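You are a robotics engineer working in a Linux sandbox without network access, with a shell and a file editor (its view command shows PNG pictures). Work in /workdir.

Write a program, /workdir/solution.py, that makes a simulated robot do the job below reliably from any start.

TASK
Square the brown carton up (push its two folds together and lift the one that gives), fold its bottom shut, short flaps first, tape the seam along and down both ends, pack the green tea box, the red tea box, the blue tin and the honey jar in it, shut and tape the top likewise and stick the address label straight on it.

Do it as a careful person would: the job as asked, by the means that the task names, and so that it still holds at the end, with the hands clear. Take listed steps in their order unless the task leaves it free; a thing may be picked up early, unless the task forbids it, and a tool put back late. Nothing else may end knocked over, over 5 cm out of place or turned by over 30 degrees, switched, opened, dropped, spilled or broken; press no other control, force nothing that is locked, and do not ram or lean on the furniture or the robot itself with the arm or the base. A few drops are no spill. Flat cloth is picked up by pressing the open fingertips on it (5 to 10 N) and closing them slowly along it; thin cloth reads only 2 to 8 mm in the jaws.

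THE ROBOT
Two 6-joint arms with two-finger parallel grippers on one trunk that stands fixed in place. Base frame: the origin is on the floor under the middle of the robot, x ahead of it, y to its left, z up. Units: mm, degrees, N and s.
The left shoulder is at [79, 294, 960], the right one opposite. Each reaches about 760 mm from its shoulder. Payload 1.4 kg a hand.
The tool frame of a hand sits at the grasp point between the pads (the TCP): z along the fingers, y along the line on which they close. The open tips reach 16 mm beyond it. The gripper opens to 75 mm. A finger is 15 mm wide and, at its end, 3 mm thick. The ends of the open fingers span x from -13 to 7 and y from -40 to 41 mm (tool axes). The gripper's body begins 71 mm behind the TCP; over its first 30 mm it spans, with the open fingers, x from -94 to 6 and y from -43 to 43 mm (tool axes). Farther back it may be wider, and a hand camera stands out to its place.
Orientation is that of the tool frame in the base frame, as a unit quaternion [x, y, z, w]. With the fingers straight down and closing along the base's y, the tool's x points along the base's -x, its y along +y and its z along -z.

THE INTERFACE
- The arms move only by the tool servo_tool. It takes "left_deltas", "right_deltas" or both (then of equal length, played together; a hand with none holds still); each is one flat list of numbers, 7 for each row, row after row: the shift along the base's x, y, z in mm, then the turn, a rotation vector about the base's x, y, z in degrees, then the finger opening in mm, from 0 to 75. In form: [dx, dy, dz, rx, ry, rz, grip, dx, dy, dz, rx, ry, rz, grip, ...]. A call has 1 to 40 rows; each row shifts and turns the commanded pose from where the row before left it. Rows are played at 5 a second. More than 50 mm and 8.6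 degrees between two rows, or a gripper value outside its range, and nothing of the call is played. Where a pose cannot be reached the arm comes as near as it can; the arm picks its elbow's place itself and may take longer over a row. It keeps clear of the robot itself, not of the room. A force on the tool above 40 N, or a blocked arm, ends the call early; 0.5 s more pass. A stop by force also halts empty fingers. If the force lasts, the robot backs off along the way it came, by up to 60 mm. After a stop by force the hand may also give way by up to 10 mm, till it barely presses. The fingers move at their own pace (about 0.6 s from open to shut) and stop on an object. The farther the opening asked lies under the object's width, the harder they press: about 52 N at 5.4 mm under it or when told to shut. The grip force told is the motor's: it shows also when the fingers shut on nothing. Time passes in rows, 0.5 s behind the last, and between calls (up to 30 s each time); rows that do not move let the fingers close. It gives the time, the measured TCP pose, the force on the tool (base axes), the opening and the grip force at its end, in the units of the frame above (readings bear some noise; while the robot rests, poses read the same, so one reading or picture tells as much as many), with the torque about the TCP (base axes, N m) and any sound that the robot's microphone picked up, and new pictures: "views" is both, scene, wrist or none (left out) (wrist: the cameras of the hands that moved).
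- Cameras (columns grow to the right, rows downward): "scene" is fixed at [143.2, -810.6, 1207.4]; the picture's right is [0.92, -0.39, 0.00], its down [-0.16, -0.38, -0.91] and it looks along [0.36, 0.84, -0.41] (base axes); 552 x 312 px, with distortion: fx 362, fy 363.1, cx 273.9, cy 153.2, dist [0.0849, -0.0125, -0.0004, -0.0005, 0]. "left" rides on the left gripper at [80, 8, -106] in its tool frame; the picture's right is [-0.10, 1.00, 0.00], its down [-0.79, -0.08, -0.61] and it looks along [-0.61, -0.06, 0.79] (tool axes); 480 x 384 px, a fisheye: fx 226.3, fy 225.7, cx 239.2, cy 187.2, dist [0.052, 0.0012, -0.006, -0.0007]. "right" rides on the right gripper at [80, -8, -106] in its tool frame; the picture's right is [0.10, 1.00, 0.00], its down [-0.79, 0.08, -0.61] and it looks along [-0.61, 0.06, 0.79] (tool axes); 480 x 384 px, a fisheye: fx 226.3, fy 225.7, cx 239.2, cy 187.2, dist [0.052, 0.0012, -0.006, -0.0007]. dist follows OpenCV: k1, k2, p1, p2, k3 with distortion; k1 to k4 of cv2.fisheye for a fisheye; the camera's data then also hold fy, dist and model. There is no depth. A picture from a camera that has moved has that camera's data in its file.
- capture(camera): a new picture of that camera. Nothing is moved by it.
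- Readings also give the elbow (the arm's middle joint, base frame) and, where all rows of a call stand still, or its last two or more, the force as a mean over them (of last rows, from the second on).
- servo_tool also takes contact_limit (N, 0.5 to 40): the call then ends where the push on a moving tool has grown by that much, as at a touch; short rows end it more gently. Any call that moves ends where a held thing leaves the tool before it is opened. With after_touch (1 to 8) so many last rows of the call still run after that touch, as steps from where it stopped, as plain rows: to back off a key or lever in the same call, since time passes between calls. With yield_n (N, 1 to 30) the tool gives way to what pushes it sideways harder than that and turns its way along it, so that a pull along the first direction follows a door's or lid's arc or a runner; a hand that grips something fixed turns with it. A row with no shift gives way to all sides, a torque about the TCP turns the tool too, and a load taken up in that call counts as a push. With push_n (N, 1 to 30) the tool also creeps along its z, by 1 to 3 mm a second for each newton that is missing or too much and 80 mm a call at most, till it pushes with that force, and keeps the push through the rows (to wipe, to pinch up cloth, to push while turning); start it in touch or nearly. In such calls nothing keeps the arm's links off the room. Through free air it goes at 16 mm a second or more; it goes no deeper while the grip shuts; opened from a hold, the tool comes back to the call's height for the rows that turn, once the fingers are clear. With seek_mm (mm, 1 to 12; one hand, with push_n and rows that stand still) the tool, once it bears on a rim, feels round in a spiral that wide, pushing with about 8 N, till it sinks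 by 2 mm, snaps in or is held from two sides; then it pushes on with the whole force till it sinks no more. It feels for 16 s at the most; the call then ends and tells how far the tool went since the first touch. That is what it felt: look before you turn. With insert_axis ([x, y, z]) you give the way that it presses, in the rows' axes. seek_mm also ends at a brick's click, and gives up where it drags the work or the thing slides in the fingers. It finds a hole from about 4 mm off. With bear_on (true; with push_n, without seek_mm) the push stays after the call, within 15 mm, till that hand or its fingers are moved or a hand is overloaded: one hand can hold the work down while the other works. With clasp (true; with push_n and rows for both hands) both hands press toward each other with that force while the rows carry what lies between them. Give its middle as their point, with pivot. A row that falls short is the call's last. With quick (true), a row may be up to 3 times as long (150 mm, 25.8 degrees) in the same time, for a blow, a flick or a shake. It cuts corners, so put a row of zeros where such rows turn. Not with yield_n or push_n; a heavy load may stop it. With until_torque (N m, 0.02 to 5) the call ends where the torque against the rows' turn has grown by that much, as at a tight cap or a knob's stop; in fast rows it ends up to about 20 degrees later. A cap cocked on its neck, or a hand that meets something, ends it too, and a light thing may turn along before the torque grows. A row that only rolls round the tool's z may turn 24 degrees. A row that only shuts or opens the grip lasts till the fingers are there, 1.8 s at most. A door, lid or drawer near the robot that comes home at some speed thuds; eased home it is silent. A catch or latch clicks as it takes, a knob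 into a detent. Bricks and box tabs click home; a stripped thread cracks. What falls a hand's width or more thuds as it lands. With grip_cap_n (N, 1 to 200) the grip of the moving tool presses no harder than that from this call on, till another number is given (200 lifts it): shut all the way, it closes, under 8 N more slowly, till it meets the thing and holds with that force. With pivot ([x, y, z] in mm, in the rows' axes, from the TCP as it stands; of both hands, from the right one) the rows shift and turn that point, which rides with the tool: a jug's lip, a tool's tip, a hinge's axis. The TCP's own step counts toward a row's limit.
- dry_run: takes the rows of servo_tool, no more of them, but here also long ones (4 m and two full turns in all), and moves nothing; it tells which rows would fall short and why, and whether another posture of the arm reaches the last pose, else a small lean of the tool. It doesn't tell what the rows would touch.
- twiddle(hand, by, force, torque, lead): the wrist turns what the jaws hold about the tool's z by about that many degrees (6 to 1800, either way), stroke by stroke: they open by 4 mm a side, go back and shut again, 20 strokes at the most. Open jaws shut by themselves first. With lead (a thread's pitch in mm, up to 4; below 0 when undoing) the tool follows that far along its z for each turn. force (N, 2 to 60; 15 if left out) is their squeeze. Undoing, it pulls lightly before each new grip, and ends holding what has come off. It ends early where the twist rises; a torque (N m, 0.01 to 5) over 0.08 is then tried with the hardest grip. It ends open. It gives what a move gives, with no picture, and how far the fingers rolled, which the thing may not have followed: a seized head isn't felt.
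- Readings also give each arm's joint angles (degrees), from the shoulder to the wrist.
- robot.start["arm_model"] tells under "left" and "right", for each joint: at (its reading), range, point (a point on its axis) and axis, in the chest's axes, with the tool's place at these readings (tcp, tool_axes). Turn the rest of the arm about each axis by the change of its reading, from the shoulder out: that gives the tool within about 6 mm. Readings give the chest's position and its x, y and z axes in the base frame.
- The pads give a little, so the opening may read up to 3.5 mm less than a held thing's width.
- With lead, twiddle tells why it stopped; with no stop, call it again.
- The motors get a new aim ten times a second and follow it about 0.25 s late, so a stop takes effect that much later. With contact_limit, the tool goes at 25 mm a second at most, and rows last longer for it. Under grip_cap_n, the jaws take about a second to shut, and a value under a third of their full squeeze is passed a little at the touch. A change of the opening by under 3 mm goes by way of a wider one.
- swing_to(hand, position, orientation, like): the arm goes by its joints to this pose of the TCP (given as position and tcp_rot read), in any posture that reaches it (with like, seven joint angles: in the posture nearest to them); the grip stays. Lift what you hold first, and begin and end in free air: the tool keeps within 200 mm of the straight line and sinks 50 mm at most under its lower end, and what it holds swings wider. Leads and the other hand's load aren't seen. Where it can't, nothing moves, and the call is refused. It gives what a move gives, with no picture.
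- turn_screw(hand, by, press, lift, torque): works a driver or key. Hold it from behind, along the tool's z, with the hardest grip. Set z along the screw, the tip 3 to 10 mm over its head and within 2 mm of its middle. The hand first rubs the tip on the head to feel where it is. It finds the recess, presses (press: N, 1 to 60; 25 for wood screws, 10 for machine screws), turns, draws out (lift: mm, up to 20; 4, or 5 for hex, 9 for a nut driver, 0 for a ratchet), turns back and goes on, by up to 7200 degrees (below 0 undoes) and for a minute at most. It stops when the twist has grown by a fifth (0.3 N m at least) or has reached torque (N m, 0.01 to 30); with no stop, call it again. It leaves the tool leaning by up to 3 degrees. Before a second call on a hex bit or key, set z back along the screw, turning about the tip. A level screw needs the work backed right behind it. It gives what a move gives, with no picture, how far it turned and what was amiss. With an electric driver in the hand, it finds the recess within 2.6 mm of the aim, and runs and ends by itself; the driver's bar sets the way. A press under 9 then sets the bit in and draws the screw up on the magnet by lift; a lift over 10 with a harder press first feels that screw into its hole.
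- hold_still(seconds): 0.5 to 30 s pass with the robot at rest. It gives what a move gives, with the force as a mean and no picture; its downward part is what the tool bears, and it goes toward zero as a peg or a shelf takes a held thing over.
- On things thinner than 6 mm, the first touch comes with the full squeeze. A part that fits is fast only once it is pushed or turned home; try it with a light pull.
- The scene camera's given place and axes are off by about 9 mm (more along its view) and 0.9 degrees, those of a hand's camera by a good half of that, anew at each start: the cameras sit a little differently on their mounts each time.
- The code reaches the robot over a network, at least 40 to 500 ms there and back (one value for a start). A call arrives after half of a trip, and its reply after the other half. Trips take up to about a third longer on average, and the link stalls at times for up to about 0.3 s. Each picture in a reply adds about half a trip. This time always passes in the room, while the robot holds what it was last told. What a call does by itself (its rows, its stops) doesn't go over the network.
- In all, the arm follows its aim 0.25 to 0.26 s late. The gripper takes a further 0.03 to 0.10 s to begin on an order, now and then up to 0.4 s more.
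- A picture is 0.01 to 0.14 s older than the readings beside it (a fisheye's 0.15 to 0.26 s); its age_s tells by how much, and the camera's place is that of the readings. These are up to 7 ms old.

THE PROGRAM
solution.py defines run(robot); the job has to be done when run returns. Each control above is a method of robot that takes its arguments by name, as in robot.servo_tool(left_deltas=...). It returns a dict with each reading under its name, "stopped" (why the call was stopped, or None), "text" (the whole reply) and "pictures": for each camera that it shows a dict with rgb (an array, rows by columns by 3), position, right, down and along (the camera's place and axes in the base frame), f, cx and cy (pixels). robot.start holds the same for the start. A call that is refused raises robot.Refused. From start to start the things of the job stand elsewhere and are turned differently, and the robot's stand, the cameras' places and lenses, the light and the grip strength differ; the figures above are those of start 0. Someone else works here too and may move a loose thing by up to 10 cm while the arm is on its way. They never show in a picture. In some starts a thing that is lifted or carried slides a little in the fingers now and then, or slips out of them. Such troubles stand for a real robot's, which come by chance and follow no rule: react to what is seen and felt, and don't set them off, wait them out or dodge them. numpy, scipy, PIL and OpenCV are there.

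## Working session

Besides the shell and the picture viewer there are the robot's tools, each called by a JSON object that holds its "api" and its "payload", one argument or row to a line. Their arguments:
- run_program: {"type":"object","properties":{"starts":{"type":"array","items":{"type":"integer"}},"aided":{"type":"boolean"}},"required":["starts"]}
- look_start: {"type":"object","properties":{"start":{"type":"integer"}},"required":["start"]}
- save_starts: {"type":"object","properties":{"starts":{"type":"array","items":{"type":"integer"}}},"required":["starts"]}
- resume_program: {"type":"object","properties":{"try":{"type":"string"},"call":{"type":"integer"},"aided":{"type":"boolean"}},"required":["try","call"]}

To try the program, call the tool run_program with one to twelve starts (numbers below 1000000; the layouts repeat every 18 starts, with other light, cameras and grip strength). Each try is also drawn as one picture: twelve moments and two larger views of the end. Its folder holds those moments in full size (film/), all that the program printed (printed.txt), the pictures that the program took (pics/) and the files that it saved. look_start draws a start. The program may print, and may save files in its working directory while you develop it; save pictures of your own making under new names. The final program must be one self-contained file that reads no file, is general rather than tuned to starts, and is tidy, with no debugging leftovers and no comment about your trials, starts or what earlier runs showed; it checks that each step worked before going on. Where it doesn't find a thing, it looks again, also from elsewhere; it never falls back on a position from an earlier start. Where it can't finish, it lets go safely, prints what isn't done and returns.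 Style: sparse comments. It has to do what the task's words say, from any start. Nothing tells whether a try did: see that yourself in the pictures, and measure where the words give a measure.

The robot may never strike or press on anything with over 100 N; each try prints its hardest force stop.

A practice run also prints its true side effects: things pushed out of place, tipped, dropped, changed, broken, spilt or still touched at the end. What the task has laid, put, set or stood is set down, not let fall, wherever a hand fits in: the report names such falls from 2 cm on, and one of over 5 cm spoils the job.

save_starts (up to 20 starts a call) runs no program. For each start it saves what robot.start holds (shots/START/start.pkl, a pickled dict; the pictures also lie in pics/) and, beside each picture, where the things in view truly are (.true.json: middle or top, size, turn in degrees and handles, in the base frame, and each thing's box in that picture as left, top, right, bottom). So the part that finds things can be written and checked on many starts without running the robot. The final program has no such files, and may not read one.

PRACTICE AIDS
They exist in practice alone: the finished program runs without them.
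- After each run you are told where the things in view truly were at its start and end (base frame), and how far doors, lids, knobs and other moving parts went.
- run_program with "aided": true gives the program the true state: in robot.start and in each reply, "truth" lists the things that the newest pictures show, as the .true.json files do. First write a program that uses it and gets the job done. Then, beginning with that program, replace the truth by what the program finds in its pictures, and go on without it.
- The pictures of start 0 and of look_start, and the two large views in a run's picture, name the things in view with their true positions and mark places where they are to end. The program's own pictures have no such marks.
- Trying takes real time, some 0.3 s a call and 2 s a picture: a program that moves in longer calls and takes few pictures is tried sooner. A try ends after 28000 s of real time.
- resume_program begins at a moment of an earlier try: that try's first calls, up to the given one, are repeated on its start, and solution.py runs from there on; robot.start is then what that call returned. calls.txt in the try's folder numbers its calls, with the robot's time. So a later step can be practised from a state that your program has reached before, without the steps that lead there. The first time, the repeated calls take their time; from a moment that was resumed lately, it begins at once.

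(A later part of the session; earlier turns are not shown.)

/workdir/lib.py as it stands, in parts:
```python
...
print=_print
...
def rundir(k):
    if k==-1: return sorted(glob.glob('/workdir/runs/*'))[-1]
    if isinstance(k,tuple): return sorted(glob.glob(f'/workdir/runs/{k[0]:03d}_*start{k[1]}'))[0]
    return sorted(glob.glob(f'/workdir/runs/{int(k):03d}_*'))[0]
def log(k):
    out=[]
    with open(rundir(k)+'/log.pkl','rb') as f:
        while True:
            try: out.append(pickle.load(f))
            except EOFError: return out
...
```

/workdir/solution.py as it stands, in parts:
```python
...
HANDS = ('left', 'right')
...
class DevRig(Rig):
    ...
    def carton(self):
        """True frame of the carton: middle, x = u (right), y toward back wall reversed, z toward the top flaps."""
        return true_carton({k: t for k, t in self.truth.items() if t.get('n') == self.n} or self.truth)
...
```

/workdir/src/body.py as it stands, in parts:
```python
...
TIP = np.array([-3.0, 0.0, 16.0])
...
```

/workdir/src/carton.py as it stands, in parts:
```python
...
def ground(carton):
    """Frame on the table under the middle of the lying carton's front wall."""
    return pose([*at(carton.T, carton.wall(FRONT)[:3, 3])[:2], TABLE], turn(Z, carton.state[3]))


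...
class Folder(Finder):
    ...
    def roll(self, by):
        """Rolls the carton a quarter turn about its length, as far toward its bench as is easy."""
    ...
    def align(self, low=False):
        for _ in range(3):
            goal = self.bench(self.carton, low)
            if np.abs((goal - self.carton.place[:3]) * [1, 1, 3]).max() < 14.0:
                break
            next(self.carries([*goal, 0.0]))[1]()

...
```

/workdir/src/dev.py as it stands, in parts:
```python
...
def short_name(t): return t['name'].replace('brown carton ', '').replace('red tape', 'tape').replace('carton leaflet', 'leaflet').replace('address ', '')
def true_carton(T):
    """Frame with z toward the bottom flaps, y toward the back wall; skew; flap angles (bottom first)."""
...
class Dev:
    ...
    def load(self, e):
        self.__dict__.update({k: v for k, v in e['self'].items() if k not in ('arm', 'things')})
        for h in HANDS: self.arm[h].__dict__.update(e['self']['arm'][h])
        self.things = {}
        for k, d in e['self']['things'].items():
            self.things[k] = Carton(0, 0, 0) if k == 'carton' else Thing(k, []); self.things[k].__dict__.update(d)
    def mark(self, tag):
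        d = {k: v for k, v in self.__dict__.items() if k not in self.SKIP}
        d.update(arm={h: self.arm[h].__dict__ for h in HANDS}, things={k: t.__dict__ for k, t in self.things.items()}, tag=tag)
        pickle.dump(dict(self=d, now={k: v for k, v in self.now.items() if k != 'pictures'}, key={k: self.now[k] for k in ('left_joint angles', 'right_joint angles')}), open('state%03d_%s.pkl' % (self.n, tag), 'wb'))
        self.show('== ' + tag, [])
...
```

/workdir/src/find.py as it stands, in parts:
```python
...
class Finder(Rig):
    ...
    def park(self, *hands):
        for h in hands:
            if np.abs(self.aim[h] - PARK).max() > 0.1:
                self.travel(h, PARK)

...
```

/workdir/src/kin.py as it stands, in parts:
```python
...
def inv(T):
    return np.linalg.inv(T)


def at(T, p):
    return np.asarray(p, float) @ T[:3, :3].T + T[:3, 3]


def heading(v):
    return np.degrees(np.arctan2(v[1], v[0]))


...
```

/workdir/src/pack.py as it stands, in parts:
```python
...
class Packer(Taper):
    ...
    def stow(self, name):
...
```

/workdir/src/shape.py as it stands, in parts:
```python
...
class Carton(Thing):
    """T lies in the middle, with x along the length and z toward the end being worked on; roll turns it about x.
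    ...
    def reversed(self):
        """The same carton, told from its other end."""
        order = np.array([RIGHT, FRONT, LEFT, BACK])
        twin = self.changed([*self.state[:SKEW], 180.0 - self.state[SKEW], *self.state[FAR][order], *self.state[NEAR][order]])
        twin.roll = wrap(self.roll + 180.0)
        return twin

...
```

```bash
cd /workdir && cat src/pack.py src/dev.py; cat fake.py lib.py
```

```text
PAD = np.array([-3.0, 0.0, 4.0])
HOLD = 27.0
BERTHS = dict(zip(GOODS, [(-4, 42), (-4, -26), (73, 38), (72, -28)]))
NIPS = np.array([pose(-24 * sd(slant) * Y, turn(Z, slant) @ axes(X, c * Y)) @ pose(-TIP) for slant in range(-70, 41, 10) for c in (1, -1)])
LID = HEIGHT / 2 + BOARD


def grasps(options):
    """Tool poses on one of the goods, each from a heading, a sideways lean and a pitch."""
    return tips(turn(Z, options[..., 0]) @ turn(X, options[..., 1]) @ turn(Y, -options[..., 2]) @ axes(-Z, -X), PAD)


def breadth(name):
    return np.ptp(SHAPES[name][0].corners[:, 1])


class Packer(Taper):
    """Fills and labels the carton."""

    def picking(self, h, name, pitch, leeway):
        options = grid(range(0, 360, 180 if 'box' in name else 10), (-10, 0, 10), pitch + np.arange(-leeway, leeway + 1, 5))
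        marks = [(lifted(self.things[name].T, HOLD + up), 0 * Z, []) for up in (0, 60)]
        return self.stance(h, marks, breadth(name) + 16, grasps(options),
                           lambda R: options[:, 1] ** 2 / 100 + ((options[:, 2] - pitch) / leeway) ** 2, without=(name,))

    def pick(self, stance, name):
        """Lifts one of the goods, unless a last look shows that it has been moved."""
        h, above = stance.hand, lambda up: stance(lifted(thing.T, HOLD + up))
        thing = self.things[name]
        stance.approach(above(60.0))
        if not self.unmoved(h, name):
            return False
        thing = self.things[name]
        self.settle(**{h: above(34.0)})
        self.move(8.0, **{h: above(0.0)})
        held = abs(self.jaws(h, 0.0, grip_cap_n=30.0) - breadth(name)) < 7.0
        self.show('%s %.1f' % (name, self.now[h + '_opening']), [])
        if held:
            self.arm[h].hold([(*stance.point + 7 * Z, 42 if 'box' in name else 32)], 1.2, stance.point)
        else:
            self.jaws(h, stance.grip)
        self.move(10.0, **{h: above(60.0)})
        return held

    def put(self, stance, name, frames):
        """Sets the held thing down by way of the frames, lowest first."""
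        h, thing = stance.hand, self.things.pop(name)
        stance.grip = 0.0
        stance.approach(stance(frames[-1]))
        self.move(12.0, **{h: [stance(T) for T in frames[:0:-1]]})
        self.settle(**{h: stance(frames[1])})
        self.move(6.0, **{h: stance(lifted(frames[0], -2.0))})
        self.arm[h].hold()
        self.move(**{h: stance(frames[0])})
        self.show('set %s' % stance.lag(frames[0]), [])
        self.jaws(h, breadth(name) + 8.0, grip_cap_n=200.0)
        self.move(5.0, **{h: stance(frames[1])})
        self.move(15.0, **{h: [stance(T) for T in frames[2:]]})
        self.things[name] = thing

    def relay(self, name, pitch):
        """The left hand sets a thing down where the right can take it."""
        stance = self.picking('left', name, 15, 30)
        if self.pick(stance, name):
            y = stance.G[:3, 1]
            stance.G = pose(R=turn(np.cross(y, Z), -np.degrees(np.arcsin(y[2])))) @ stance.G
            thing = self.things[name].changed([0, 0, TABLE, -heading(-stance.G[:3, 0])])
            probes = [(h, lifted(T, up), breadth(name) + 16) for up in (HOLD, HOLD + 60) for h, T in
                      (('left', thing.T @ stance.G), ('right', lifted(grasps(np.array([180, 0, pitch])), TABLE)))]
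            x, y, yaw = self.spot([330, 30, -50], [thing], grid((-30, 30), (-20, 20), [0]), probes, (150.0, 150.0, 50.0))
            thing.state += [x, y, 0, yaw]
            self.put(stance, name, [lifted(thing.T, HOLD + up) for up in (0, 25, 65)])
            self.things[name] = thing
        self.park('left')

    def stowing(self, name):
        """How to set a thing down in its berth; the hand leans from the wall, so that it lands on its inner edge."""
        T, (x, y), plans = self.carton.T, BERTHS[name], []
        shaft = [box(T @ spun(Z, 90 * k), [half, -170, -50], [half + 60, 170, 127]) for k, half in enumerate([110, 75] * 2)]
        for lean in np.sign(y) * np.array([0, 7, 14, 20]):
            edge = np.sign(y) * breadth(name) / 2 * Y
            berth = T @ pose([x, y, BOARD - HEIGHT / 2] - edge, turn(X, lean)) @ pose(edge + HOLD * Z)
            frames = [pose(up * Z - min(0.4, up / 150) * y * T[:3, 1]) @ berth for up in (0, 45, 100, 150, 210)]
            frames[1] = lifted(berth, 45)
            stance = self.stance('right', [(F, 0 * Z, shaft) for F in frames], breadth(name) - 8,
                                 grasps(grid((0, 180), [0], range(-10, 51, 5))), lambda R: 1 + R[:, 2, 2], without=('carton', name))
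            plans.append((stance.cost + abs(lean) / 20, stance, frames))
        return min(plans, key=lambda plan: plan[0])[1:]

    def stow(self, name):
        for _ in range(8):
            berth, frames = self.stowing(name)
            pitch = np.degrees(np.arcsin(-berth.G[2, 0]))
            stance = self.picking('right', name, pitch, 10)
            if stance.cost > 2.0:
                self.park('right')
                self.relay(name, pitch)
                continue
            self.park('left')
            if self.pick(stance, name):
                self.put(berth, name, frames)
                self.things[name].state = np.array([*at(self.carton.T, [*BERTHS[name], BOARD - HEIGHT / 2]), self.carton.state[3]])
                self.inspect()
                return
        raise Failed(f'the {name} is not packed')

    def label(self):
        self.park('right')
        feeder, carton = self.review([self.things['label feeder']], ['left']), self.carton
        laid = [carton.T @ pose([x, -26, LID + up], turn(Y, dip)) for x, up, dip in
                ((-42, 70, 4), (-42, 50, 4), (-38, 32, 8), (-42, 10, 24), (-90, 15, 24))]
        plans = []
        for dip in (4, 14, 24):
            taken = feeder.T @ pose([0, -68, 75], turn(Z, 90)) @ pose([(-30, 0, 0), (0, 0, 0), (-45, 0, 0), (-85, 0, 8), (-90, 0, 70)], turn(Y, dip))
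            marks = [(T, 0 * Z, feeder.boxes()[:1] + carton.boxes()) for T in taken] + [(T, 0 * Z, []) for T in laid]
            plans.append((self.stance('left', marks, 12, NIPS, lambda R: 2 - 2 * R[:, 0, 2] + dip / 30, without=('label feeder', 'carton')), taken))
        nip, taken = min(plans, key=lambda plan: plan[0].cost)
        print('nip', heading(nip.G[:, 2]).round(), nip.G[1, 0].round(), np.degrees(np.arcsin(taken[0, 2, 0])).round())
        nip.grip = 24.0
        nip.approach(nip(taken[0] @ pose(-12 * X)), nip(taken[0]))
        self.move(8.0, left=nip(taken[1]))
        self.jaws('left', 0.0)
        self.move(5.0, left=[nip(T) for T in taken[2:]])
        self.arm['left'].hold([(*at(inv(nip.G), [x, y, -0.3 * x]), 22) for x in (25, 80) for y in (-20, 20)])
        self.travel('left', nip(laid[0]), step=20.0)
        self.settle(left=nip(laid[1]))
        self.arm['left'].hold()
        self.move(5.0, left=[nip(T) for T in laid[2:4]])
        dabs = carton.T @ pose(grid((42, 0, -42), [-26], [LID + 1]))
        dab = self.stance('right', [(T, -6 * Z, carton.boxes()) for T in dabs], 30, FLATS, lambda R: 2 + 2 * R[:, 2, 2],
                          rivals=[self.shape('left'), None])
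        dab.approach(dab(lifted(dabs[0], 25.0)))
        for k, T in enumerate(dabs):
            self.move(8.0, right=[dab(lifted(T, 15.0)), dab(T), dab(T, -6 * Z)])
            if k == 0:
                self.jaws('left', 10.0)
                self.move(5.0, left=nip(laid[4]))
                self.park('left')
            self.move(10.0, right=[dab(T), dab(lifted(T, 20.0))])


import pickle, time, glob, os
np.set_printoptions(precision=1, suppress=True, linewidth=200, legacy='1.25')
_print = print
def print(*a):
    with open('out.txt', 'a') as f: _print(' '.join(' '.join(str(x) for x in a).replace('. ', ' ').replace('.]', ']').split()).replace('[ ', '['), file=f)
def short_name(t): return t['name'].replace('brown carton ', '').replace('red tape', 'tape').replace('carton leaflet', 'leaflet').replace('address ', '')
def true_carton(T):
    """Frame with z toward the bottom flaps, y toward the back wall; skew; flap angles (bottom first)."""
    a = [T[k]['now'] if k != 'back wall' else 180 - T[k]['now'] for k in ('left wall', 'right wall', 'back wall') if k in T]
    a = a[0] if a else 90.0
    e = np.array([cd(a), 0, sd(a)]); n = np.array([sd(a), 0, -cd(a)]); o = -75 * e
    side = {'front': (o, -Z, 50.75), 'back': (o + 150 * e, Z, 50.75), 'left': (-110 * X, -n, 47.25), 'right': (110 * X, n, 47.25)}
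    A, B, D, E = [], [], [], []
    for k, (c, out, hv) in side.items():
        name = 'brown carton' if k == 'front' else k + ' wall'
        if name in T: A.append(c + 1.75 * out); B.append(T[name]['centre'])
        if k != 'front' and name in T: D.append(-Y); E.append(T[name]['axis'])
        for end, s in (('top', 1), ('bottom', -1)):
            t = T.get('%s %s flap' % (k, end))
            if t: A.append(c + s * hv * Y + 1.75 * out); B.append(t['pivot']); D.append(np.cross(s * Y, -out)); E.append(t['axis'])
    if len(A) < 2: return None, a
    A, B = np.array(A), np.array(B, float)
    R = Rot.align_vectors(np.vstack([B - B.mean(0), 60 * np.array(E)]), np.vstack([A - A.mean(0), 60 * np.array(D)]))[0].as_matrix()
    return pose(B.mean(0) - R @ A.mean(0), R @ np.column_stack([X, Z, -Y])), a

class Dev:
    SKIP = ('robot', 'now', 'q', 'live', 'dice')
    def __init__(self, robot, res=None):
        self.truth, self.n, self.live, self.gauge = {}, 0, False, np.eye(4)
        super().__init__(robot)
        if res:
            for d in glob.glob('/workdir/runs/%03d_start*' % res):
                for p in glob.glob(d + '/state*.pkl'):
                    e = pickle.load(open(p, 'rb'))
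                    if all(np.allclose(e['key'][k], robot.start[k], atol=.25) for k in e['key']): break
                else: continue
                break
            else: raise Exception('no state')
            self.load(e)
        self.live = True
        self.note(self.now)
    def load(self, e):
        self.__dict__.update({k: v for k, v in e['self'].items() if k not in ('arm', 'things')})
        for h in HANDS: self.arm[h].__dict__.update(e['self']['arm'][h])
        self.things = {}
        for k, d in e['self']['things'].items():
            self.things[k] = Carton(0, 0, 0) if k == 'carton' else Thing(k, []); self.things[k].__dict__.update(d)
    def mark(self, tag):
        d = {k: v for k, v in self.__dict__.items() if k not in self.SKIP}
        d.update(arm={h: self.arm[h].__dict__ for h in HANDS}, things={k: t.__dict__ for k, t in self.things.items()}, tag=tag)
        pickle.dump(dict(self=d, now={k: v for k, v in self.now.items() if k != 'pictures'}, key={k: self.now[k] for k in ('left_joint angles', 'right_joint angles')}), open('state%03d_%s.pkl' % (self.n, tag), 'wb'))
        self.show('== ' + tag, [])
    def take(self, r):
        super().take(r)
        if self.live:
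            self.n += 1
            odd = [l[:170] for l in r['text'].split('\n') if l and not l.startswith(('left_', 'right_', 'time_s', 'chest')) and 'joints allow' not in l and l != 'heard: rip']
            if odd: print('   #%d' % self.n, odd)
            self.note(r)
    def note(self, r):
        for t in r.get('truth', []): self.truth[short_name(t)] = dict(t, n=self.n)
        e = {k: v for k, v in r.items() if k != 'pictures'}
        with open('log.pkl', 'ab') as f: pickle.dump(dict(e, n=self.n, aim=self.aim, tool={h: self.tool(h) for h in HANDS}), f)
    def view(self, h):
        v = super().view(h)
        pickle.dump(dict(v.__dict__, raw=np.asarray(self.now['pictures'][h]['rgb'], np.uint8), clear=v.clear.astype(np.uint8), arm=v.arm.__dict__, truth=self.truth, gauge=self.gauge, things={k: t.__dict__ for k, t in self.things.items()}), open('view%03d%s.pkl' % (self.n, h[0]), 'wb'))
        return v
    def survey(self):
        super().survey()
        if self.truth: 
            D = self.carton.T @ inv(true_carton(self.truth)[0]); self.gauge = pose([0, 0, 0], turn(Z, heading(D[:3, 0])))
            self.gauge[:2, 3] = (self.carton.state[:3] - at(self.gauge, true_carton(self.truth)[0][:3, 3]))[:2]
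            print('edge', self.edge, 'err', *['%.0f' % self.err(k) for k in list(WHERE)[2:]])
    def err(self, k): return np.hypot(*(at(self.gauge, self.truth[k]['centre']) - self.things[k].state[:3])[:2]) if k in self.truth else -1
    def true(self):
        K, a = true_carton({k: t for k, t in self.truth.items() if t.get('n') == self.n})
        if K is not None:
            K = self.gauge @ K
            if K[:3, 2] @ self.carton.T[:3, 2] < -.5: K = K @ spun(X, 180)
        return K
    def stance(self, h, marks, grip, *a, **kw):
        S = super().stance(h, marks, grip, *a, **kw); rivals = kw.get('rivals'); boxes = self.boxes(*kw.get('without', ['carton']))
        if S.cost > getattr(self, 'why', 1.5):
            arm = self.arm[h]; s = ''
            for k, (t, (T, F, touched)) in enumerate(zip(np.linspace(-.5, .5, len(marks)), marks)):
                q, m = arm.solve(T @ pose(R=from_rotvec(t * S.spin)) @ S.G); a = q + arm.give(q, F, inv(S.G)[:3, 3]); riv = rivals and rivals[min(k, len(rivals) - 1)]
                mm = np.minimum(np.minimum(a - LOW, HIGH - a) + 2, np.minimum(q - LOW, HIGH - q))
                P = arm.balls(q, grip); gt = (gaps(P, touched) - arm.radii) / arm.room; gt[TIPS] = 9; gb = (gaps(P, boxes) - arm.radii) / arm.room
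                v = {'J%d' % (mm.argmin() + 1): min(m, mm.min()) / 9, 'carton%d' % gt.argmin(): gt.min(), 'room%d' % gb.argmin(): gb.min(), 'rival': arm.clearance(q, grip, [], other=riv), 'aimed': arm.clearance(a, grip, [STAND], other=riv) + 1}
                s += ''.join(' %d:%s=%.1f' % (k, n, x) for n, x in v.items() if x < .5)
            S.why = s[:90]
        return S
    def show(self, tag='', hands=HANDS, tips=None, K=None):
        s = '#%d t%.0f %s' % (self.n, self.now['time_s'], tag); C = self.true()
        for h in hands:
            s += ' %s%s' % (h[0], at(inv(K if K is not None else C if C is not None else self.carton.T) @ self.tool(h), (tips or {}).get(h, TIP)).round())
        T = {k: t for k, t in self.truth.items() if t.get('n') == self.n}
        if C is not None: D = inv(self.carton.T) @ C; s += ' dC%s%s' % (D[:3, 3].round(), rotvec(D[:3, :3]).round())
        s += ' ' + ' '.join('%s%.0f' % (''.join(w[0] for w in k.split()[:2]), t['now']) for k, t in sorted(T.items()) if 'now' in t and abs(t['now']) > 1.5 and k not in ('back wall', 'right wall' if 'left wall' in T else '') and not ('bottom' in k and self.carton.state[9] > 45))
        print(s)

def guarded(f):
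    def run(robot):
        try: f(robot)
        except Exception as e:
            import traceback
            print('EXC', repr(e)[:200], *['%s:%d' % (t.name, t.lineno) for t in traceback.extract_tb(e.__traceback__)][1:])
    return run

import inspect
_approach = Stance.approach
def approach(S, *a):
    if hasattr(S, 'why'): print('why', inspect.stack()[1].function, S.hand[0], '%.1f' % S.cost, S.why)
    _approach(S, *a)
Stance.approach = approach
import sys,os,io
from lib import *
import lib
class Dry(Dev,[c for n,c in lib.__dict__.items() if n in('Folder','Taper','Packer')][-1]):
    def view(s,h): pass
    def match(s,v,g,*a): return g[0]
    def pick(s,S,name):
        s.width=breadth(name); r=super().pick(S,name); s.width=22; lib.print(name[0]+S.hand[0].upper()); return r
    def show(s,*a,**k): pass
    def note(s,r): pass
    def heard(s,x): return True
    def jaws(s,h,grip,**k):
        super().jaws(h,grip,**k); return s.width if hasattr(s,'width') else 22
    def reach(s,h,T,force=(0,0,0),point=(0,0,0)):
        q=super().reach(h,T,force,point); s.real[tuple(q.round(4))]=super().reach(h,T); return q
    def take(s,r):
        super().take(r)
        if s.live: s.q={h:s.real.get(tuple(s.aim[h].round(4)),s.aim[h]) for h in HANDS}
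    real={}
    def route(s,h,goal,grip):
        c=s.arm[h].clearance(goal,grip,[],other=s.shape(other(h)))
        if c<.3: lib.print('clash',inspect.stack()[3].function,inspect.stack()[4].function,h[0],'%.1f'%c)
        return super().route(h,goal,grip)
Stance.lag=lambda s,f:np.zeros(3)
def dry(st,f):
    out=[]; lib.print=lambda *a:out.append(' '.join(' '.join(map(str,a)).split()))
    g=world(st,Dry); t0=time.time()
    try: g.park(*HANDS); f(g)
    except Failed as e:
        import traceback; lib.print('FAIL',e,*['%s:%d'%(t.name,t.lineno) for t in traceback.extract_tb(e.__traceback__) if 'src' in t.filename and 'rig' not in t.filename])
    return '%d cpu%.0f t%.0f '%(st,time.time()-t0,g.now['time_s'])+'; '.join(out).replace('why ','')
def one(f,st,a): return str(a)+dry(st,lambda g:f(g,*a))[1:]
def scan(f,st,args,n=300):
    import multiprocessing as mp
    with mp.Pool(2) as p:
        for l in p.starmap(one,[(f,st,a) for a in args],1): print(l[:n])
def each(f,starts=None):
    import multiprocessing as mp
    with mp.Pool(2) as p:
        for l in p.starmap(dry,[(s,f) for s in starts or [int(a) for a in sys.argv[1:]] or range(18)],1): print(l[:700])
import json,pickle,glob
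for f in ('kin','body','shape','cam','rig','find','carton','tape','pack','dev'): exec(compile(open(f'/workdir/src/{f}.py').read(),f'/workdir/src/{f}.py','exec'))
print=_print
np.set_printoptions(precision=1, suppress=True, linewidth=200)
from PIL import Image
def start(i): return pickle.load(open(f'/workdir/shots/{i}/start.pkl','rb'))
def truth(i):
    T={}
    for c in ['scene','right','left']:
        for t in json.load(open(f'/workdir/shots/{i}/pics/000_{c}.true.json'))['things']: T[t['name']]=t
    return T
def rundir(k):
    if k==-1: return sorted(glob.glob('/workdir/runs/*'))[-1]
    if isinstance(k,tuple): return sorted(glob.glob(f'/workdir/runs/{k[0]:03d}_*start{k[1]}'))[0]
    return sorted(glob.glob(f'/workdir/runs/{int(k):03d}_*'))[0]
def log(k):
    out=[]
    with open(rundir(k)+'/log.pkl','rb') as f:
        while True:
            try: out.append(pickle.load(f))
            except EOFError: return out
def ortho(v,z,x0,x1,y0,y1,res=2):
    xs=np.arange(x1,x0,-res); ys=np.arange(y1,y0,-res)
    P=np.stack(list(np.meshgrid(xs,ys,indexing='ij'))+[np.full((len(xs),len(ys)),z)],-1).astype(float)
    m=v.project(P).astype(np.float32)
    return cv2.remap(v.rgb,m[...,0],m[...,1],cv2.INTER_LINEAR)
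def tile(ims,cols,out='/workdir/v/a.png'):
    h=max(i.shape[0] for i in ims); w=max(i.shape[1] for i in ims)
    W=np.zeros((h*((len(ims)+cols-1)//cols),w*cols,3),np.uint8)
    for k,i in enumerate(ims):
        if i.ndim==2: i=np.dstack([i]*3)
        W[k//cols*h:k//cols*h+i.shape[0],k%cols*w:k%cols*w+i.shape[1]]=i
    Image.fromarray(W).save(out)

def flat_truth(T):
    T={k.replace('brown carton ',''):v for k,v in T.items()}
    M={'brown carton':(0,0),'left wall':(-35,0),'back wall':(149.9,0),'right wall':(185.2,0),'left bottom flap':(-35,-84.9),'left top flap':(-35,84.9),'right bottom flap':(185.2,-84.9),'right top flap':(185.2,84.9),'front bottom flap':(0,-88.8),'front top flap':(0,88.8),'back bottom flap':(149.9,-88.8),'back top flap':(149.9,88.8)}
    a=np.array([complex(*M[k]) for k in M if k in T]); b=np.array([complex(*T[k]['centre'][:2]) for k in M if k in T])
    r=np.vdot(a-a.mean(),b-b.mean()); r/=abs(r); o=b.mean()-r*a.mean()
    return pose([o.real,o.imag,740],turn(Z,np.degrees(np.angle(r))))

def plan(v,F,x0,x1,y0,y1,res=.5,grid=20):
    xs=np.arange(x0,x1,res); ys=np.arange(y1,y0,-res)
    P=np.stack(list(np.meshgrid(xs,ys))+[np.zeros((len(ys),len(xs)))],-1)
    m=v.project(at(F,P)).astype(np.float32)
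    im=cv2.remap(v.rgb,m[...,0],m[...,1],cv2.INTER_CUBIC)
    if grid:
        for x in range(int(np.ceil(x0/grid))*grid,x1,grid):
            cv2.putText(im,str(x),(int((x-x0)/res)-8,10),0,.35,(255,255,0))
            for y in range(int(np.ceil(y0/grid))*grid,y1,grid):
                cv2.circle(im,(int((x-x0)/res),int((y1-y)/res)),1,(0,255,0),-1)
                cv2.putText(im,str(y),(0,int((y1-y)/res)+3),0,.35,(255,255,0))
    return im

def true_things(T):
    W={}
    for k in SHAPES:
        n={'tape gun':'red tape gun','leaflet':'carton leaflet'}.get(k,k)
        if n in T:
            t=T[n]; p=at(pose(t['centre'],turn(Z,t['yaw'])),[0,-94*(k=='leaflet'),0]); W[k]=Thing(k,[*p[:2],740,t['yaw']])
    F=flat_truth(T); W['carton']=Carton(*at(F,[75,0,0])[:2],heading(F[:3,0]))
    return W
def survey(st,cal=False):
    T,V=pickle.load(open(f'/workdir/data/s{st}.pkl','rb')); arms={h:Arm(h) for h in HANDS}; out=[]
    if cal:
        c=pickle.load(open('/workdir/cal.pkl','rb'))
        for h in HANDS: arms[h].state,arms[h].gain=c[st,h]
    for h,q,q0,pic in V:
        v=View(pic,arms[h],q,arms[h].balls(q,75),RADII); v.q0=q0; out.append(v)
    return true_things(T),arms,out
def draw(v,things,others=(),reach=2.5,sc=1):
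    im=cv2.resize(np.clip(v.rgb,0,255).astype(np.uint8),None,fx=sc,fy=sc,interpolation=cv2.INTER_CUBIC)
    P,m,n,part,ok=v.edges([p for t in things for p in t.parts()],[p for t in others for p in t.parts()],reach); px=v.project(P)
    for p,a,o in zip(px,m,ok):
        p,a=[tuple(int(x) for x in (z+.5)*sc) for z in (p,a)]
        if o: cv2.line(im,p,a,(255,0,255))
        cv2.circle(im,p,1,(0,255,0) if o else (255,0,0),-1)
    return im[:int(280*sc)]
EDGES=[300,215,157,314,168,244,195,253,365,151,153,360,190,304,294,252,297,245]
class Fake:
    class Refused(Exception): pass
    fake=True
    def __init__(s,st):
        s.start=dict(start(st),text='',stopped=None); s.T={h:chain(h,np.delete(s.start[h+'_joint angles'],2))[0] for h in HANDS}; s.t=0
    def servo_tool(s,**k):
        r=dict(s.start)
        for h in HANDS:
            for row in np.reshape(k.get(h+'_deltas',[]),(-1,7)):
                assert np.linalg.norm(row[:3])<50 and np.linalg.norm(row[3:6])<8.6,row
                s.T[h]=pose(s.T[h][:3,3]+row[:3],from_rotvec(row[3:6])@s.T[h][:3,:3])
            r[h+'_joint angles']=list(np.insert(joints(h,s.T[h])[0],2,0))
        s.t+=.7+k.get('seconds',0)+max(len(k.get(h+'_deltas',[])) for h in HANDS)/35
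        r['time_s']=s.t; r['pictures']={}
        return r
    hold_still=servo_tool
def world(st,cls=None):
    g=(cls or Finder)(Fake(st)); g.things=true_things(pickle.load(open('/workdir/layouts.pkl','rb'))[st]); g.edge=EDGES[st]
    g.things.setdefault('leaflet',Thing('leaflet',[780,-200,740,-90]))
    return g
```

```bash
cd /workdir && cat > src/job.py <<'E'


class Job(Packer):
    def upend(self):
        self.roll(-90.0)
        self.align()

    def turn_over(self):
        self.roll(90.0)
        self.roll(90.0)
        self.things['carton'] = self.carton.reversed()
        self.align(low=True)

    def steps(self):
        return ([('find the things', self.survey), ('square the carton', self.square), ('stand it on end', self.upend),
                 ('shut the bottom', self.shut), ('tape the bottom', self.tape), ('turn the carton over', self.turn_over)]
                + [(f'pack the {name}', lambda name=name: self.stow(name)) for name in GOODS]
                + [('shut the top', self.shut), ('tape the top', self.tape), ('stick the label on', self.label),
                   ('take the hands clear', lambda: self.park(*HANDS))])
E
cat > go.py <<'E'


class G(Dev, Job): pass

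@guarded
def run(robot):
    g = G(robot, RES)
    for k, (name, step) in enumerate(g.steps()):
        if k < getattr(g, 'done', 0): continue
        step(); g.done = k + 1; g.mark('s%d' % (k + 1))
        if g.done == UPTO: break
E
cat > mk <<'E'
#!/bin/bash
# mk RES UPTO [file]
cd /workdir; (cat src/{kin,body,shape,cam,rig,find,carton,tape,pack,job,dev}.py; echo "RES, UPTO = $1, $2"; cat ${3:-go.py}) > solution.py; python3 -m py_compile solution.py; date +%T
E
sed -i "s/'pack','dev'/'pack','job','dev'/" lib.py; sed -i "s/'Packer')/'Packer','Job')/" fake.py; ./mk 0 5
```

```text
06:21:24
```

{"api": "run_program", "payload": {
  "starts": [1],
  "aided": true
}}

```text
start 1: the program ran to its end; ended at 174 s after 48 calls; force stops 0; side effects: none; picture: runs/051_start1/film.png
truly, at the start (base frame, mm): brown carton middle [440.0, -215.0, 742.0], turned -95.0 degrees; green tea box middle [342.0, 27.0, 760.0], turned -152.0 degrees; brown carton inside top [395.0, -211.0, 818.0], turned -95.0 degrees; red tea box middle [365.0, 185.0, 760.0], turned -87.0 degrees; blue tin middle [459.0, 51.0, 760.0], turned 12.0 degrees; honey jar middle [484.0, 183.0, 760.0], turned 153.0 degrees; address label middle [583.0, 72.0, 815.0], turned -76.0 degrees; brown carton left bottom flap middle [358.0, -173.0, 748.0], turned to 0.0 degrees (shut 90.0, open 0.0); brown carton front bottom flap middle [351.0, -208.0, 742.0], turned to 0.0 degrees (shut 90.0, open 0.0); brown carton left wall middle [443.0, -180.0, 748.0], turned to 2.0 degrees (shut 90.0, open 0.0); brown carton back bottom flap middle [339.0, -357.0, 751.0], turned to 0.0 degrees (shut 90.0, open 0.0); brown carton left top flap middle [527.0, -187.0, 748.0], turned to 0.0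 degrees (shut 90.0, open 0.0); brown carton back wall middle [428.0, -364.0, 751.0], turned to 178.0 degrees (shut 90.0, open 0.0); brown carton right bottom flap middle [340.0, -393.0, 744.0], turned to -0.0 degrees (shut 90.0, open 0.0); brown carton right wall middle [425.0, -400.0, 744.0], turned to 2.0 degrees (shut 90.0, open 0.0); brown carton back top flap middle [516.0, -372.0, 751.0], turned to 0.0 degrees (shut 90.0, open 0.0)
truly, at the end (base frame, mm): brown carton middle [456.0, -200.0, 742.0], turned -100.0 degrees; green tea box middle [342.0, 27.0, 760.0], turned -152.0 degrees; brown carton inside top [412.0, -193.0, 818.0], turned -100.0 degrees; red tea box middle [365.0, 185.0, 760.0], turned -87.0 degrees; blue tin middle [459.0, 51.0, 760.0], turned 12.0 degrees; honey jar middle [484.0, 183.0, 760.0], turned 153.0 degrees; address label middle [583.0, 72.0, 815.0], turned -76.0 degrees; brown carton front bottom flap middle [369.0, -185.0, 742.0], turned to -0.0 degrees (shut 90.0, open 0.0); brown carton left bottom flap middle [379.0, -151.0, 748.0], turned to 0.0 degrees (shut 90.0, open 0.0); brown carton back bottom flap middle [343.0, -332.0, 751.0], turned to -0.0 degrees (shut 90.0, open 0.0); brown carton right bottom flap middle [341.0, -368.0, 745.0], turned to 0.4 degrees (shut 90.0, open 0.0); brown carton left wall middle [462.0, -166.0, 748.0], turned to 2.0 degrees (shut 90.0, open 0.0); brown carton back wall middle [430.0, -348.0, 751.0], turned to 178.0 degrees (shut 90.0, open 0.0); brown carton right wall middle [424.0, -383.0, 744.0], turned to 2.0 degrees (shut 90.0, open 0.0); brown carton left top flap middle [546.0, -180.0, 748.0], turned to 0.0 degrees (shut 90.0, open 0.0); brown carton back top flap middle [518.0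, -363.0, 751.0], turned to 0.0 degrees (shut 90.0, open 0.0)
truly, parts that move: brown carton left bottom flap turns from 90 (shut) to 0 (open) degrees: 0 at the start, 0 to 0 on the way, 0 at the end; brown carton front bottom flap turns from 90 (shut) to 0 (open) degrees: 0 at the start, 0 to 0 on the way, -0 at the end; brown carton left wall turns from 90 (shut) to 0 (open) degrees: 2 at the start, 2 to 2 on the way, 2 at the end; brown carton back bottom flap turns from 90 (shut) to 0 (open) degrees: 0 at the start, 0 to 0 on the way, -0 at the end; brown carton left top flap turns from 90 (shut) to 0 (open) degrees: 0 at the start, 0 to 0 on the way, 0 at the end; brown carton back wall turns from 90 (shut) to 0 (open) degrees: 178 at the start, 178 to 178 on the way, 178 at the end; brown carton right bottom flap turns from 90 (shut) to 0 (open) degrees: -0 at the start, -0 to 0.4 on the way, 0.4 at the end; brown carton right wall turns from 90 (shut) to 0 (open) degrees: 2 at the start, 2 to 2 on the way, 2 at the end
```

```bash
cd /workdir && ./last 80
```

```text
runs/051_start1 06:24:54
edge 212.0 err 2 2 1 1 1 1
#30 t110 == s1 dC[0 0 -0][0 -0 -0] rw2
#39 t155 arc 0 [29.3 12.5 -4.8] [-3 -2.9 -5.2] dC[-16 0 -8][0 -5 -0] lw2
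#40 t156 arc 15 [15.7 3.9 -5.6] [-3 -2.9 -5.2] dC[-16 0 -8][0 -5 -0] lw2
#41 t158 arc 30 [8.8 4.3 -5.1] [-3.4 -3 -5.4] dC[-16 0 -8][0 -5 -0] lw2
#42 t161 arc 50 [12 4.6 -4.9] [-3.4 -3 -5.4] dC[-16 -0 -8][-0 -5 -0] lw2
#43 t163 arc 70 [12.2 3.9 -3.8] [-3.4 -3 -5.4] dC[-16 0 -8][0 -5 -0] lw2
#44 t166 arc 95 [11.2 2.5 -2 ] [-3.4 -3 -5.4] dC[-16 0 -8][0 -5 -0] lw2
#45 t169 arc 118 [9.4 1.1 -0.8] [-3.4 -3 -5.4] dC[-16 0 -8][0 -5 -0] lw2
#48 ['right hand out of reach, approached as far as the arm can: row 6 (row 6: the arm would meet the other arm; short by 3.0 mm and 0.0 degrees)']
EXC Failed('a move was cut short') run:1668 square:1145 erect:1133 move:689 play:706
```

View /workdir/runs/051_start1/film.png

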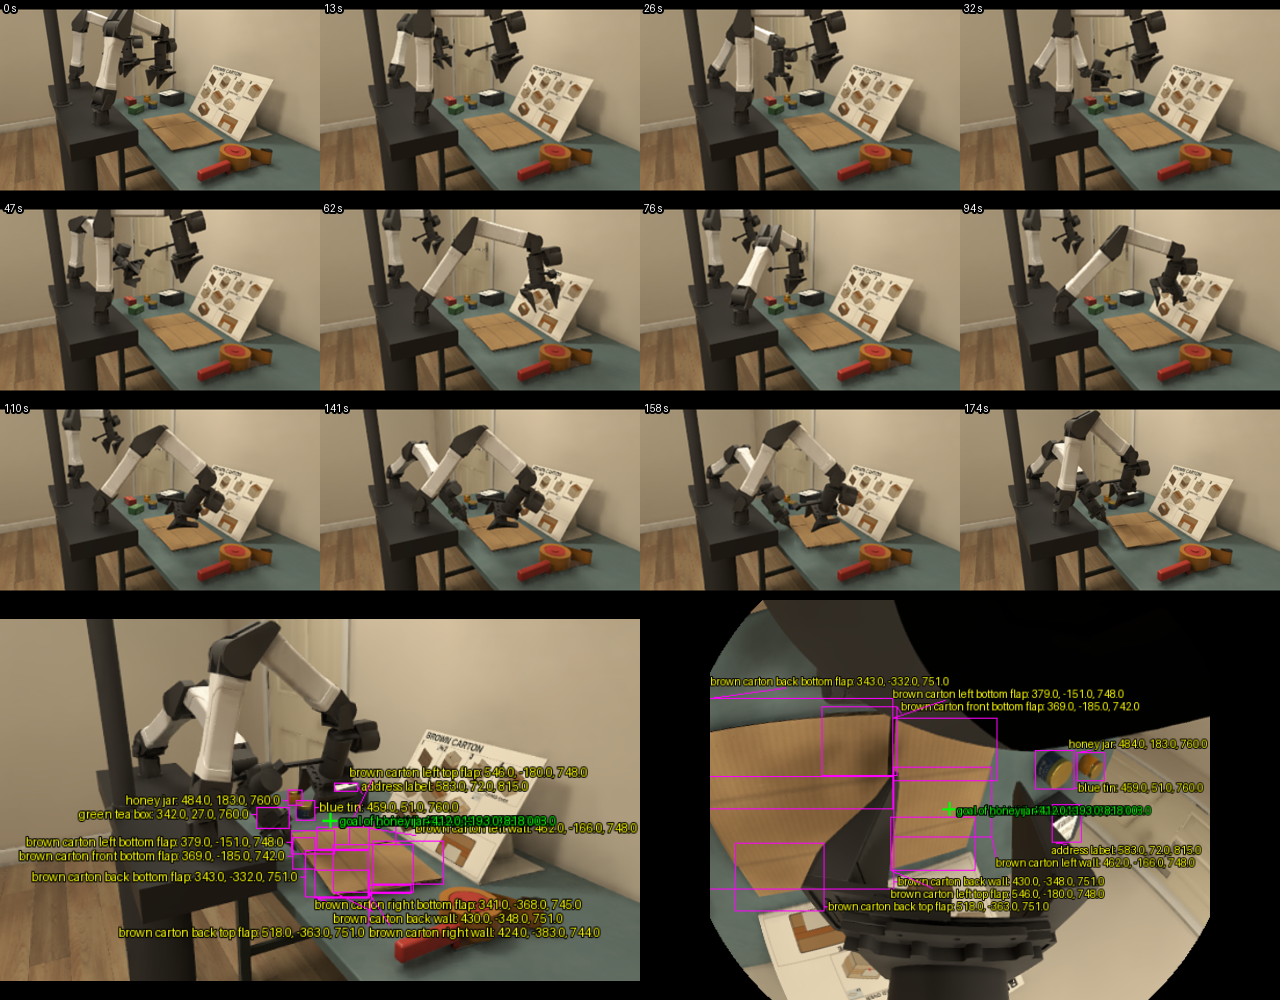

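```bash
cd /workdir && cat > t.py <<'E'
from lib import *
L=log(51); e=pickle.load(open(glob.glob(rundir(51)+'/state*')[0],'rb'))['self']
G=e['gauge']; c=Carton(0,0,0); c.__dict__.update(e['things']['carton']); F=ground(c)
for r in L[30:]:
    T={short_name(t):t for t in r['truth']}
    K,a=true_carton(T); D=inv(F)@G@K
    print(r['n'],'L',at(inv(F)@r['tool']['left'],TIP),'R',at(inv(F)@r['tool']['right'],TIP-39*Y),'C',D[:3,3],'%.1f'%heading(D[:3,0]),r['left_wrist_force'],r['right_wrist_force'])
E
python3 t.py; ls exp
```

```text
30 L [-638.5 -161.2  285. ] R [ 235.9 -142.3  101.8] C [75.   0.1  6.3] -0.0 [0.7, 0.6, 0.3] [0.3, 0.3, 0.6]
31 L [  24.5 -136.    31.4] R [ 240.8 -133.2   94.7] C [74.9  0.1  6.2] 0.0 [0.2, -3.0, -1.2] [0.0, 1.0, 1.0]
32 L [  24.1 -136.6   10.9] R [ 240.3 -133.    94.8] C [74.9  0.1  6.2] 0.0 [0.8, -3.1, 0.1] [-0.5, -0.3, 0.8]
33 L [  22.1 -135.     8.5] R [ 240.3 -133.    94.8] C [74.9  0.1  6.2] 0.0 [0.8, -2.3, -1.1] [-1.1, 0.4, 0.5]
34 L [  23.5 -122.9    5.8] R [ 240.3 -133.    94.8] C [75.2  5.8  6.2] -1.7 [-3.6, 4.3, 3.9] [-0.7, 1.2, -0.2]
35 L [  22.1 -124.3    3.6] R [ 240.1 -133.2   94.4] C [75.2  5.8  6.2] -1.7 [-1.7, -2.0, 11.4] [0.0, 0.3, 0.3]
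36 L [  22.  -124.     3.7] R [ 286.3 -101.8   28.5] C [75.2  5.9  6.2] -1.8 [-0.4, -0.3, 10.2] [0.7, -0.5, 3.3]
37 L [  22.  -124.     3.7] R [ 274.7 -101.9    5.2] C [75.2  5.8  6.3] -1.8 [-0.5, -1.2, 10.6] [-0.5, 1.0, 0.8]
38 L [  22.  -124.     3.7] R [ 231.5 -113.8    2.5] C [60.2  8.1  6.3] -5.3 [-1.7, 0.0, 9.7] [-1.1, 0.2, 0.2]
39 L [  22.  -124.     3.7] R [ 230.6 -114.3    2.9] C [59.2  8.1  6.3] -5.3 [-0.9, 0.0, 10.1] [-0.9, -0.4, -0.2]
40 L [  22.  -124.     3.7] R [ 234.7 -106.1   41.7] C [58.7  8.   6.3] -5.4 [-0.7, -0.9, 10.2] [0.0, -0.6, -0.6]
41 L [  22.3 -123.9    3.9] R [ 224.5 -106.2   74.7] C [58.7  8.   6.3] -5.4 [-1.4, -1.2, 11.2] [2.5, -2.8, -0.3]
42 L [  22.3 -123.9    3.9] R [ 191.1 -106.5  112.6] C [58.7  8.1  6.2] -5.4 [-0.9, -0.3, 10.4] [0.2, -0.8, -0.1]
43 L [  22.3 -123.9    3.9] R [ 149.4 -105.8  137. ] C [58.6  8.1  6.3] -5.4 [-1.1, -0.5, 10.7] [1.5, -0.8, -0.5]
44 L [  22.3 -123.9    3.9] R [  90.6 -104.5  144.9] C [58.6  8.1  6.3] -5.4 [-1.3, 0.5, 9.3] [0.6, -0.8, -0.5]
45 L [  22.3 -123.9    3.9] R [  38.5 -103.   129.3] C [58.6  8.1  6.3] -5.4 [-1.2, -0.2, 10.2] [0.5, -0.5, 1.6]
46 L [  22.3 -123.9    3.9] R [  45.5 -102.7  122.6] C [58.6  8.1  6.3] -5.4 [-1.2, -0.2, 10.2] [0.9, 0.5, -0.2]
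47 L [  12.7 -137.    25.8] R [  45.5 -102.7  122.6] C [58.6  8.1  6.3] -5.4 [1.7, -7.5, -1.7] [-0.1, -1.3, 0.7]
48 L [  11.3 -137.5   23.7] R [  34.6 -102.5  115.1] C [58.6  8.1  6.3] -5.4 [0.3, -1.9, -1.3] [0.0, -0.1, 1.6]
e1.py
e1_lift.py
e2.py
e3.py
f1.py
f2.py
f3.py
f4.py
g1.py
g2.py
g3.py
lib1.py
s1.py
```

```bash
cd /workdir && sed -n 1,40p exp/f2.py | cut -c1-200 | grep -n -i -B1 -A8 "pin" | head -50
```

```text
26-    g.move(right=g.loaded('right', g.read('right'), C[:3,:3]@[-1.5,0,-4], at(g.read('right'), tr)), step=5); tp()
27:    g.move(left=[g.read('left'), P([22, -145, 40], RL, tl)], views='scene'); tp('unpin')
28-    for a in (135, 145, 155):
29-        C = frame()
30-        T = P([110+140*cd(a)+4*sd(a), -100, 3+140*sd(a)-4*cd(a)], RR, tr)
31-        g.move(right=g.loaded('right', T, C[:3,:3]@[-1,0,-4], at(T,tr)), step=4); tp(a)
32-    g.move(right=g.cmd['right'], rest=10, views='scene'); tp()
33-    for a in (135, 115, 95, 75):
34-        g.move(right=P([110+140*cd(a)+4*sd(a), -100, 3+140*sd(a)-4*cd(a)], RR, tr), step=8); tp(a)
35-    g.move(right=g.cmd['right'], rest=25, views='scene'); tp()
```

```bash
cd /workdir && sed -n 3,25p exp/f2.py | cut -c1-220; grep -n "RL *=" exp/*.py | cut -c1-200; grep -n -A4 "def lean\|def down" old/src1/*.py src/rig0.py exp/*.py | head -20 | cut -c1-200
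```

```text
    g = Rig(robot, 1)
    def frame():
        c = g.truth['inside']
        return pose([c['top'][0], c['top'][1], 740], turn(Z, c['yaw'])) @ pose([0,45,0])
    C = frame()
    def P(p, R, tip): return C @ pose(p, R) @ pose(-np.array(tip, float))
    RL = axes([0.35, sd(40), -cd(40)], -X); tl = [-3, 0, 16]
    RR = axes([-sd(28), 0, -cd(28)], -Y); tr = [-3, -39, 16]
    def tp(t=''): g.show(t); print('    tips', at(inv(frame()), at(g.read('left'), tl)), at(inv(frame()), at(g.read('right'), tr)))
    g.move(left=P([22, -140, 60], RL, tl), right=P([285, -100, 60], RR, tr), grip=dict(left=0, right=75))
    g.move(left=P([22, -135, 9], RL, tl), right=P([272, -100, -3], RR, tr), step=10); 
    g.fix(left=P([22, -135, 9], RL, tl)); tp()
    g.move(left=pose(C[:3,:3]@[0,12,0])@g.cmd['left'], step=3); tp()
    g.move(left=pose(C[:3,:3]@[0,6,-8])@g.cmd['left'], step=3); tp()
    g.move(left=g.loaded('left', g.read('left'), [0,0,-8], at(g.read('left'), tl)), step=5); tp()
    C = frame()
    def arc(a):
        k = min(1, a/30)
        r = 150-10*k
        T = P([110+r*cd(a)+4*sd(a), -100, -2+5*k+r*sd(a)-4*k*cd(a)], RR, tr)
        return g.loaded('right', T, C[:3,:3]@(np.array([-2.5*sd(a),0,2.5*cd(a)])*k+np.array([-5,0,0])*(1-k)), at(T,tr))
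    for a0 in range(0, 120, 30):
        g.move(right=[arc(a) for a in range(a0, a0+33, 3)], step=8); tp(a0+30)
exp/e1.py:17:    RL = axes([0.35, sd(40), -cd(40)], -X)
exp/f2.py:9:    RL = axes([0.35, sd(40), -cd(40)], -X); tl = [-3, 0, 16]
exp/f3.py:9:    RL = axes([0.35, sd(40), -cd(40)], -X); tl = [-3, 0, 16]
```

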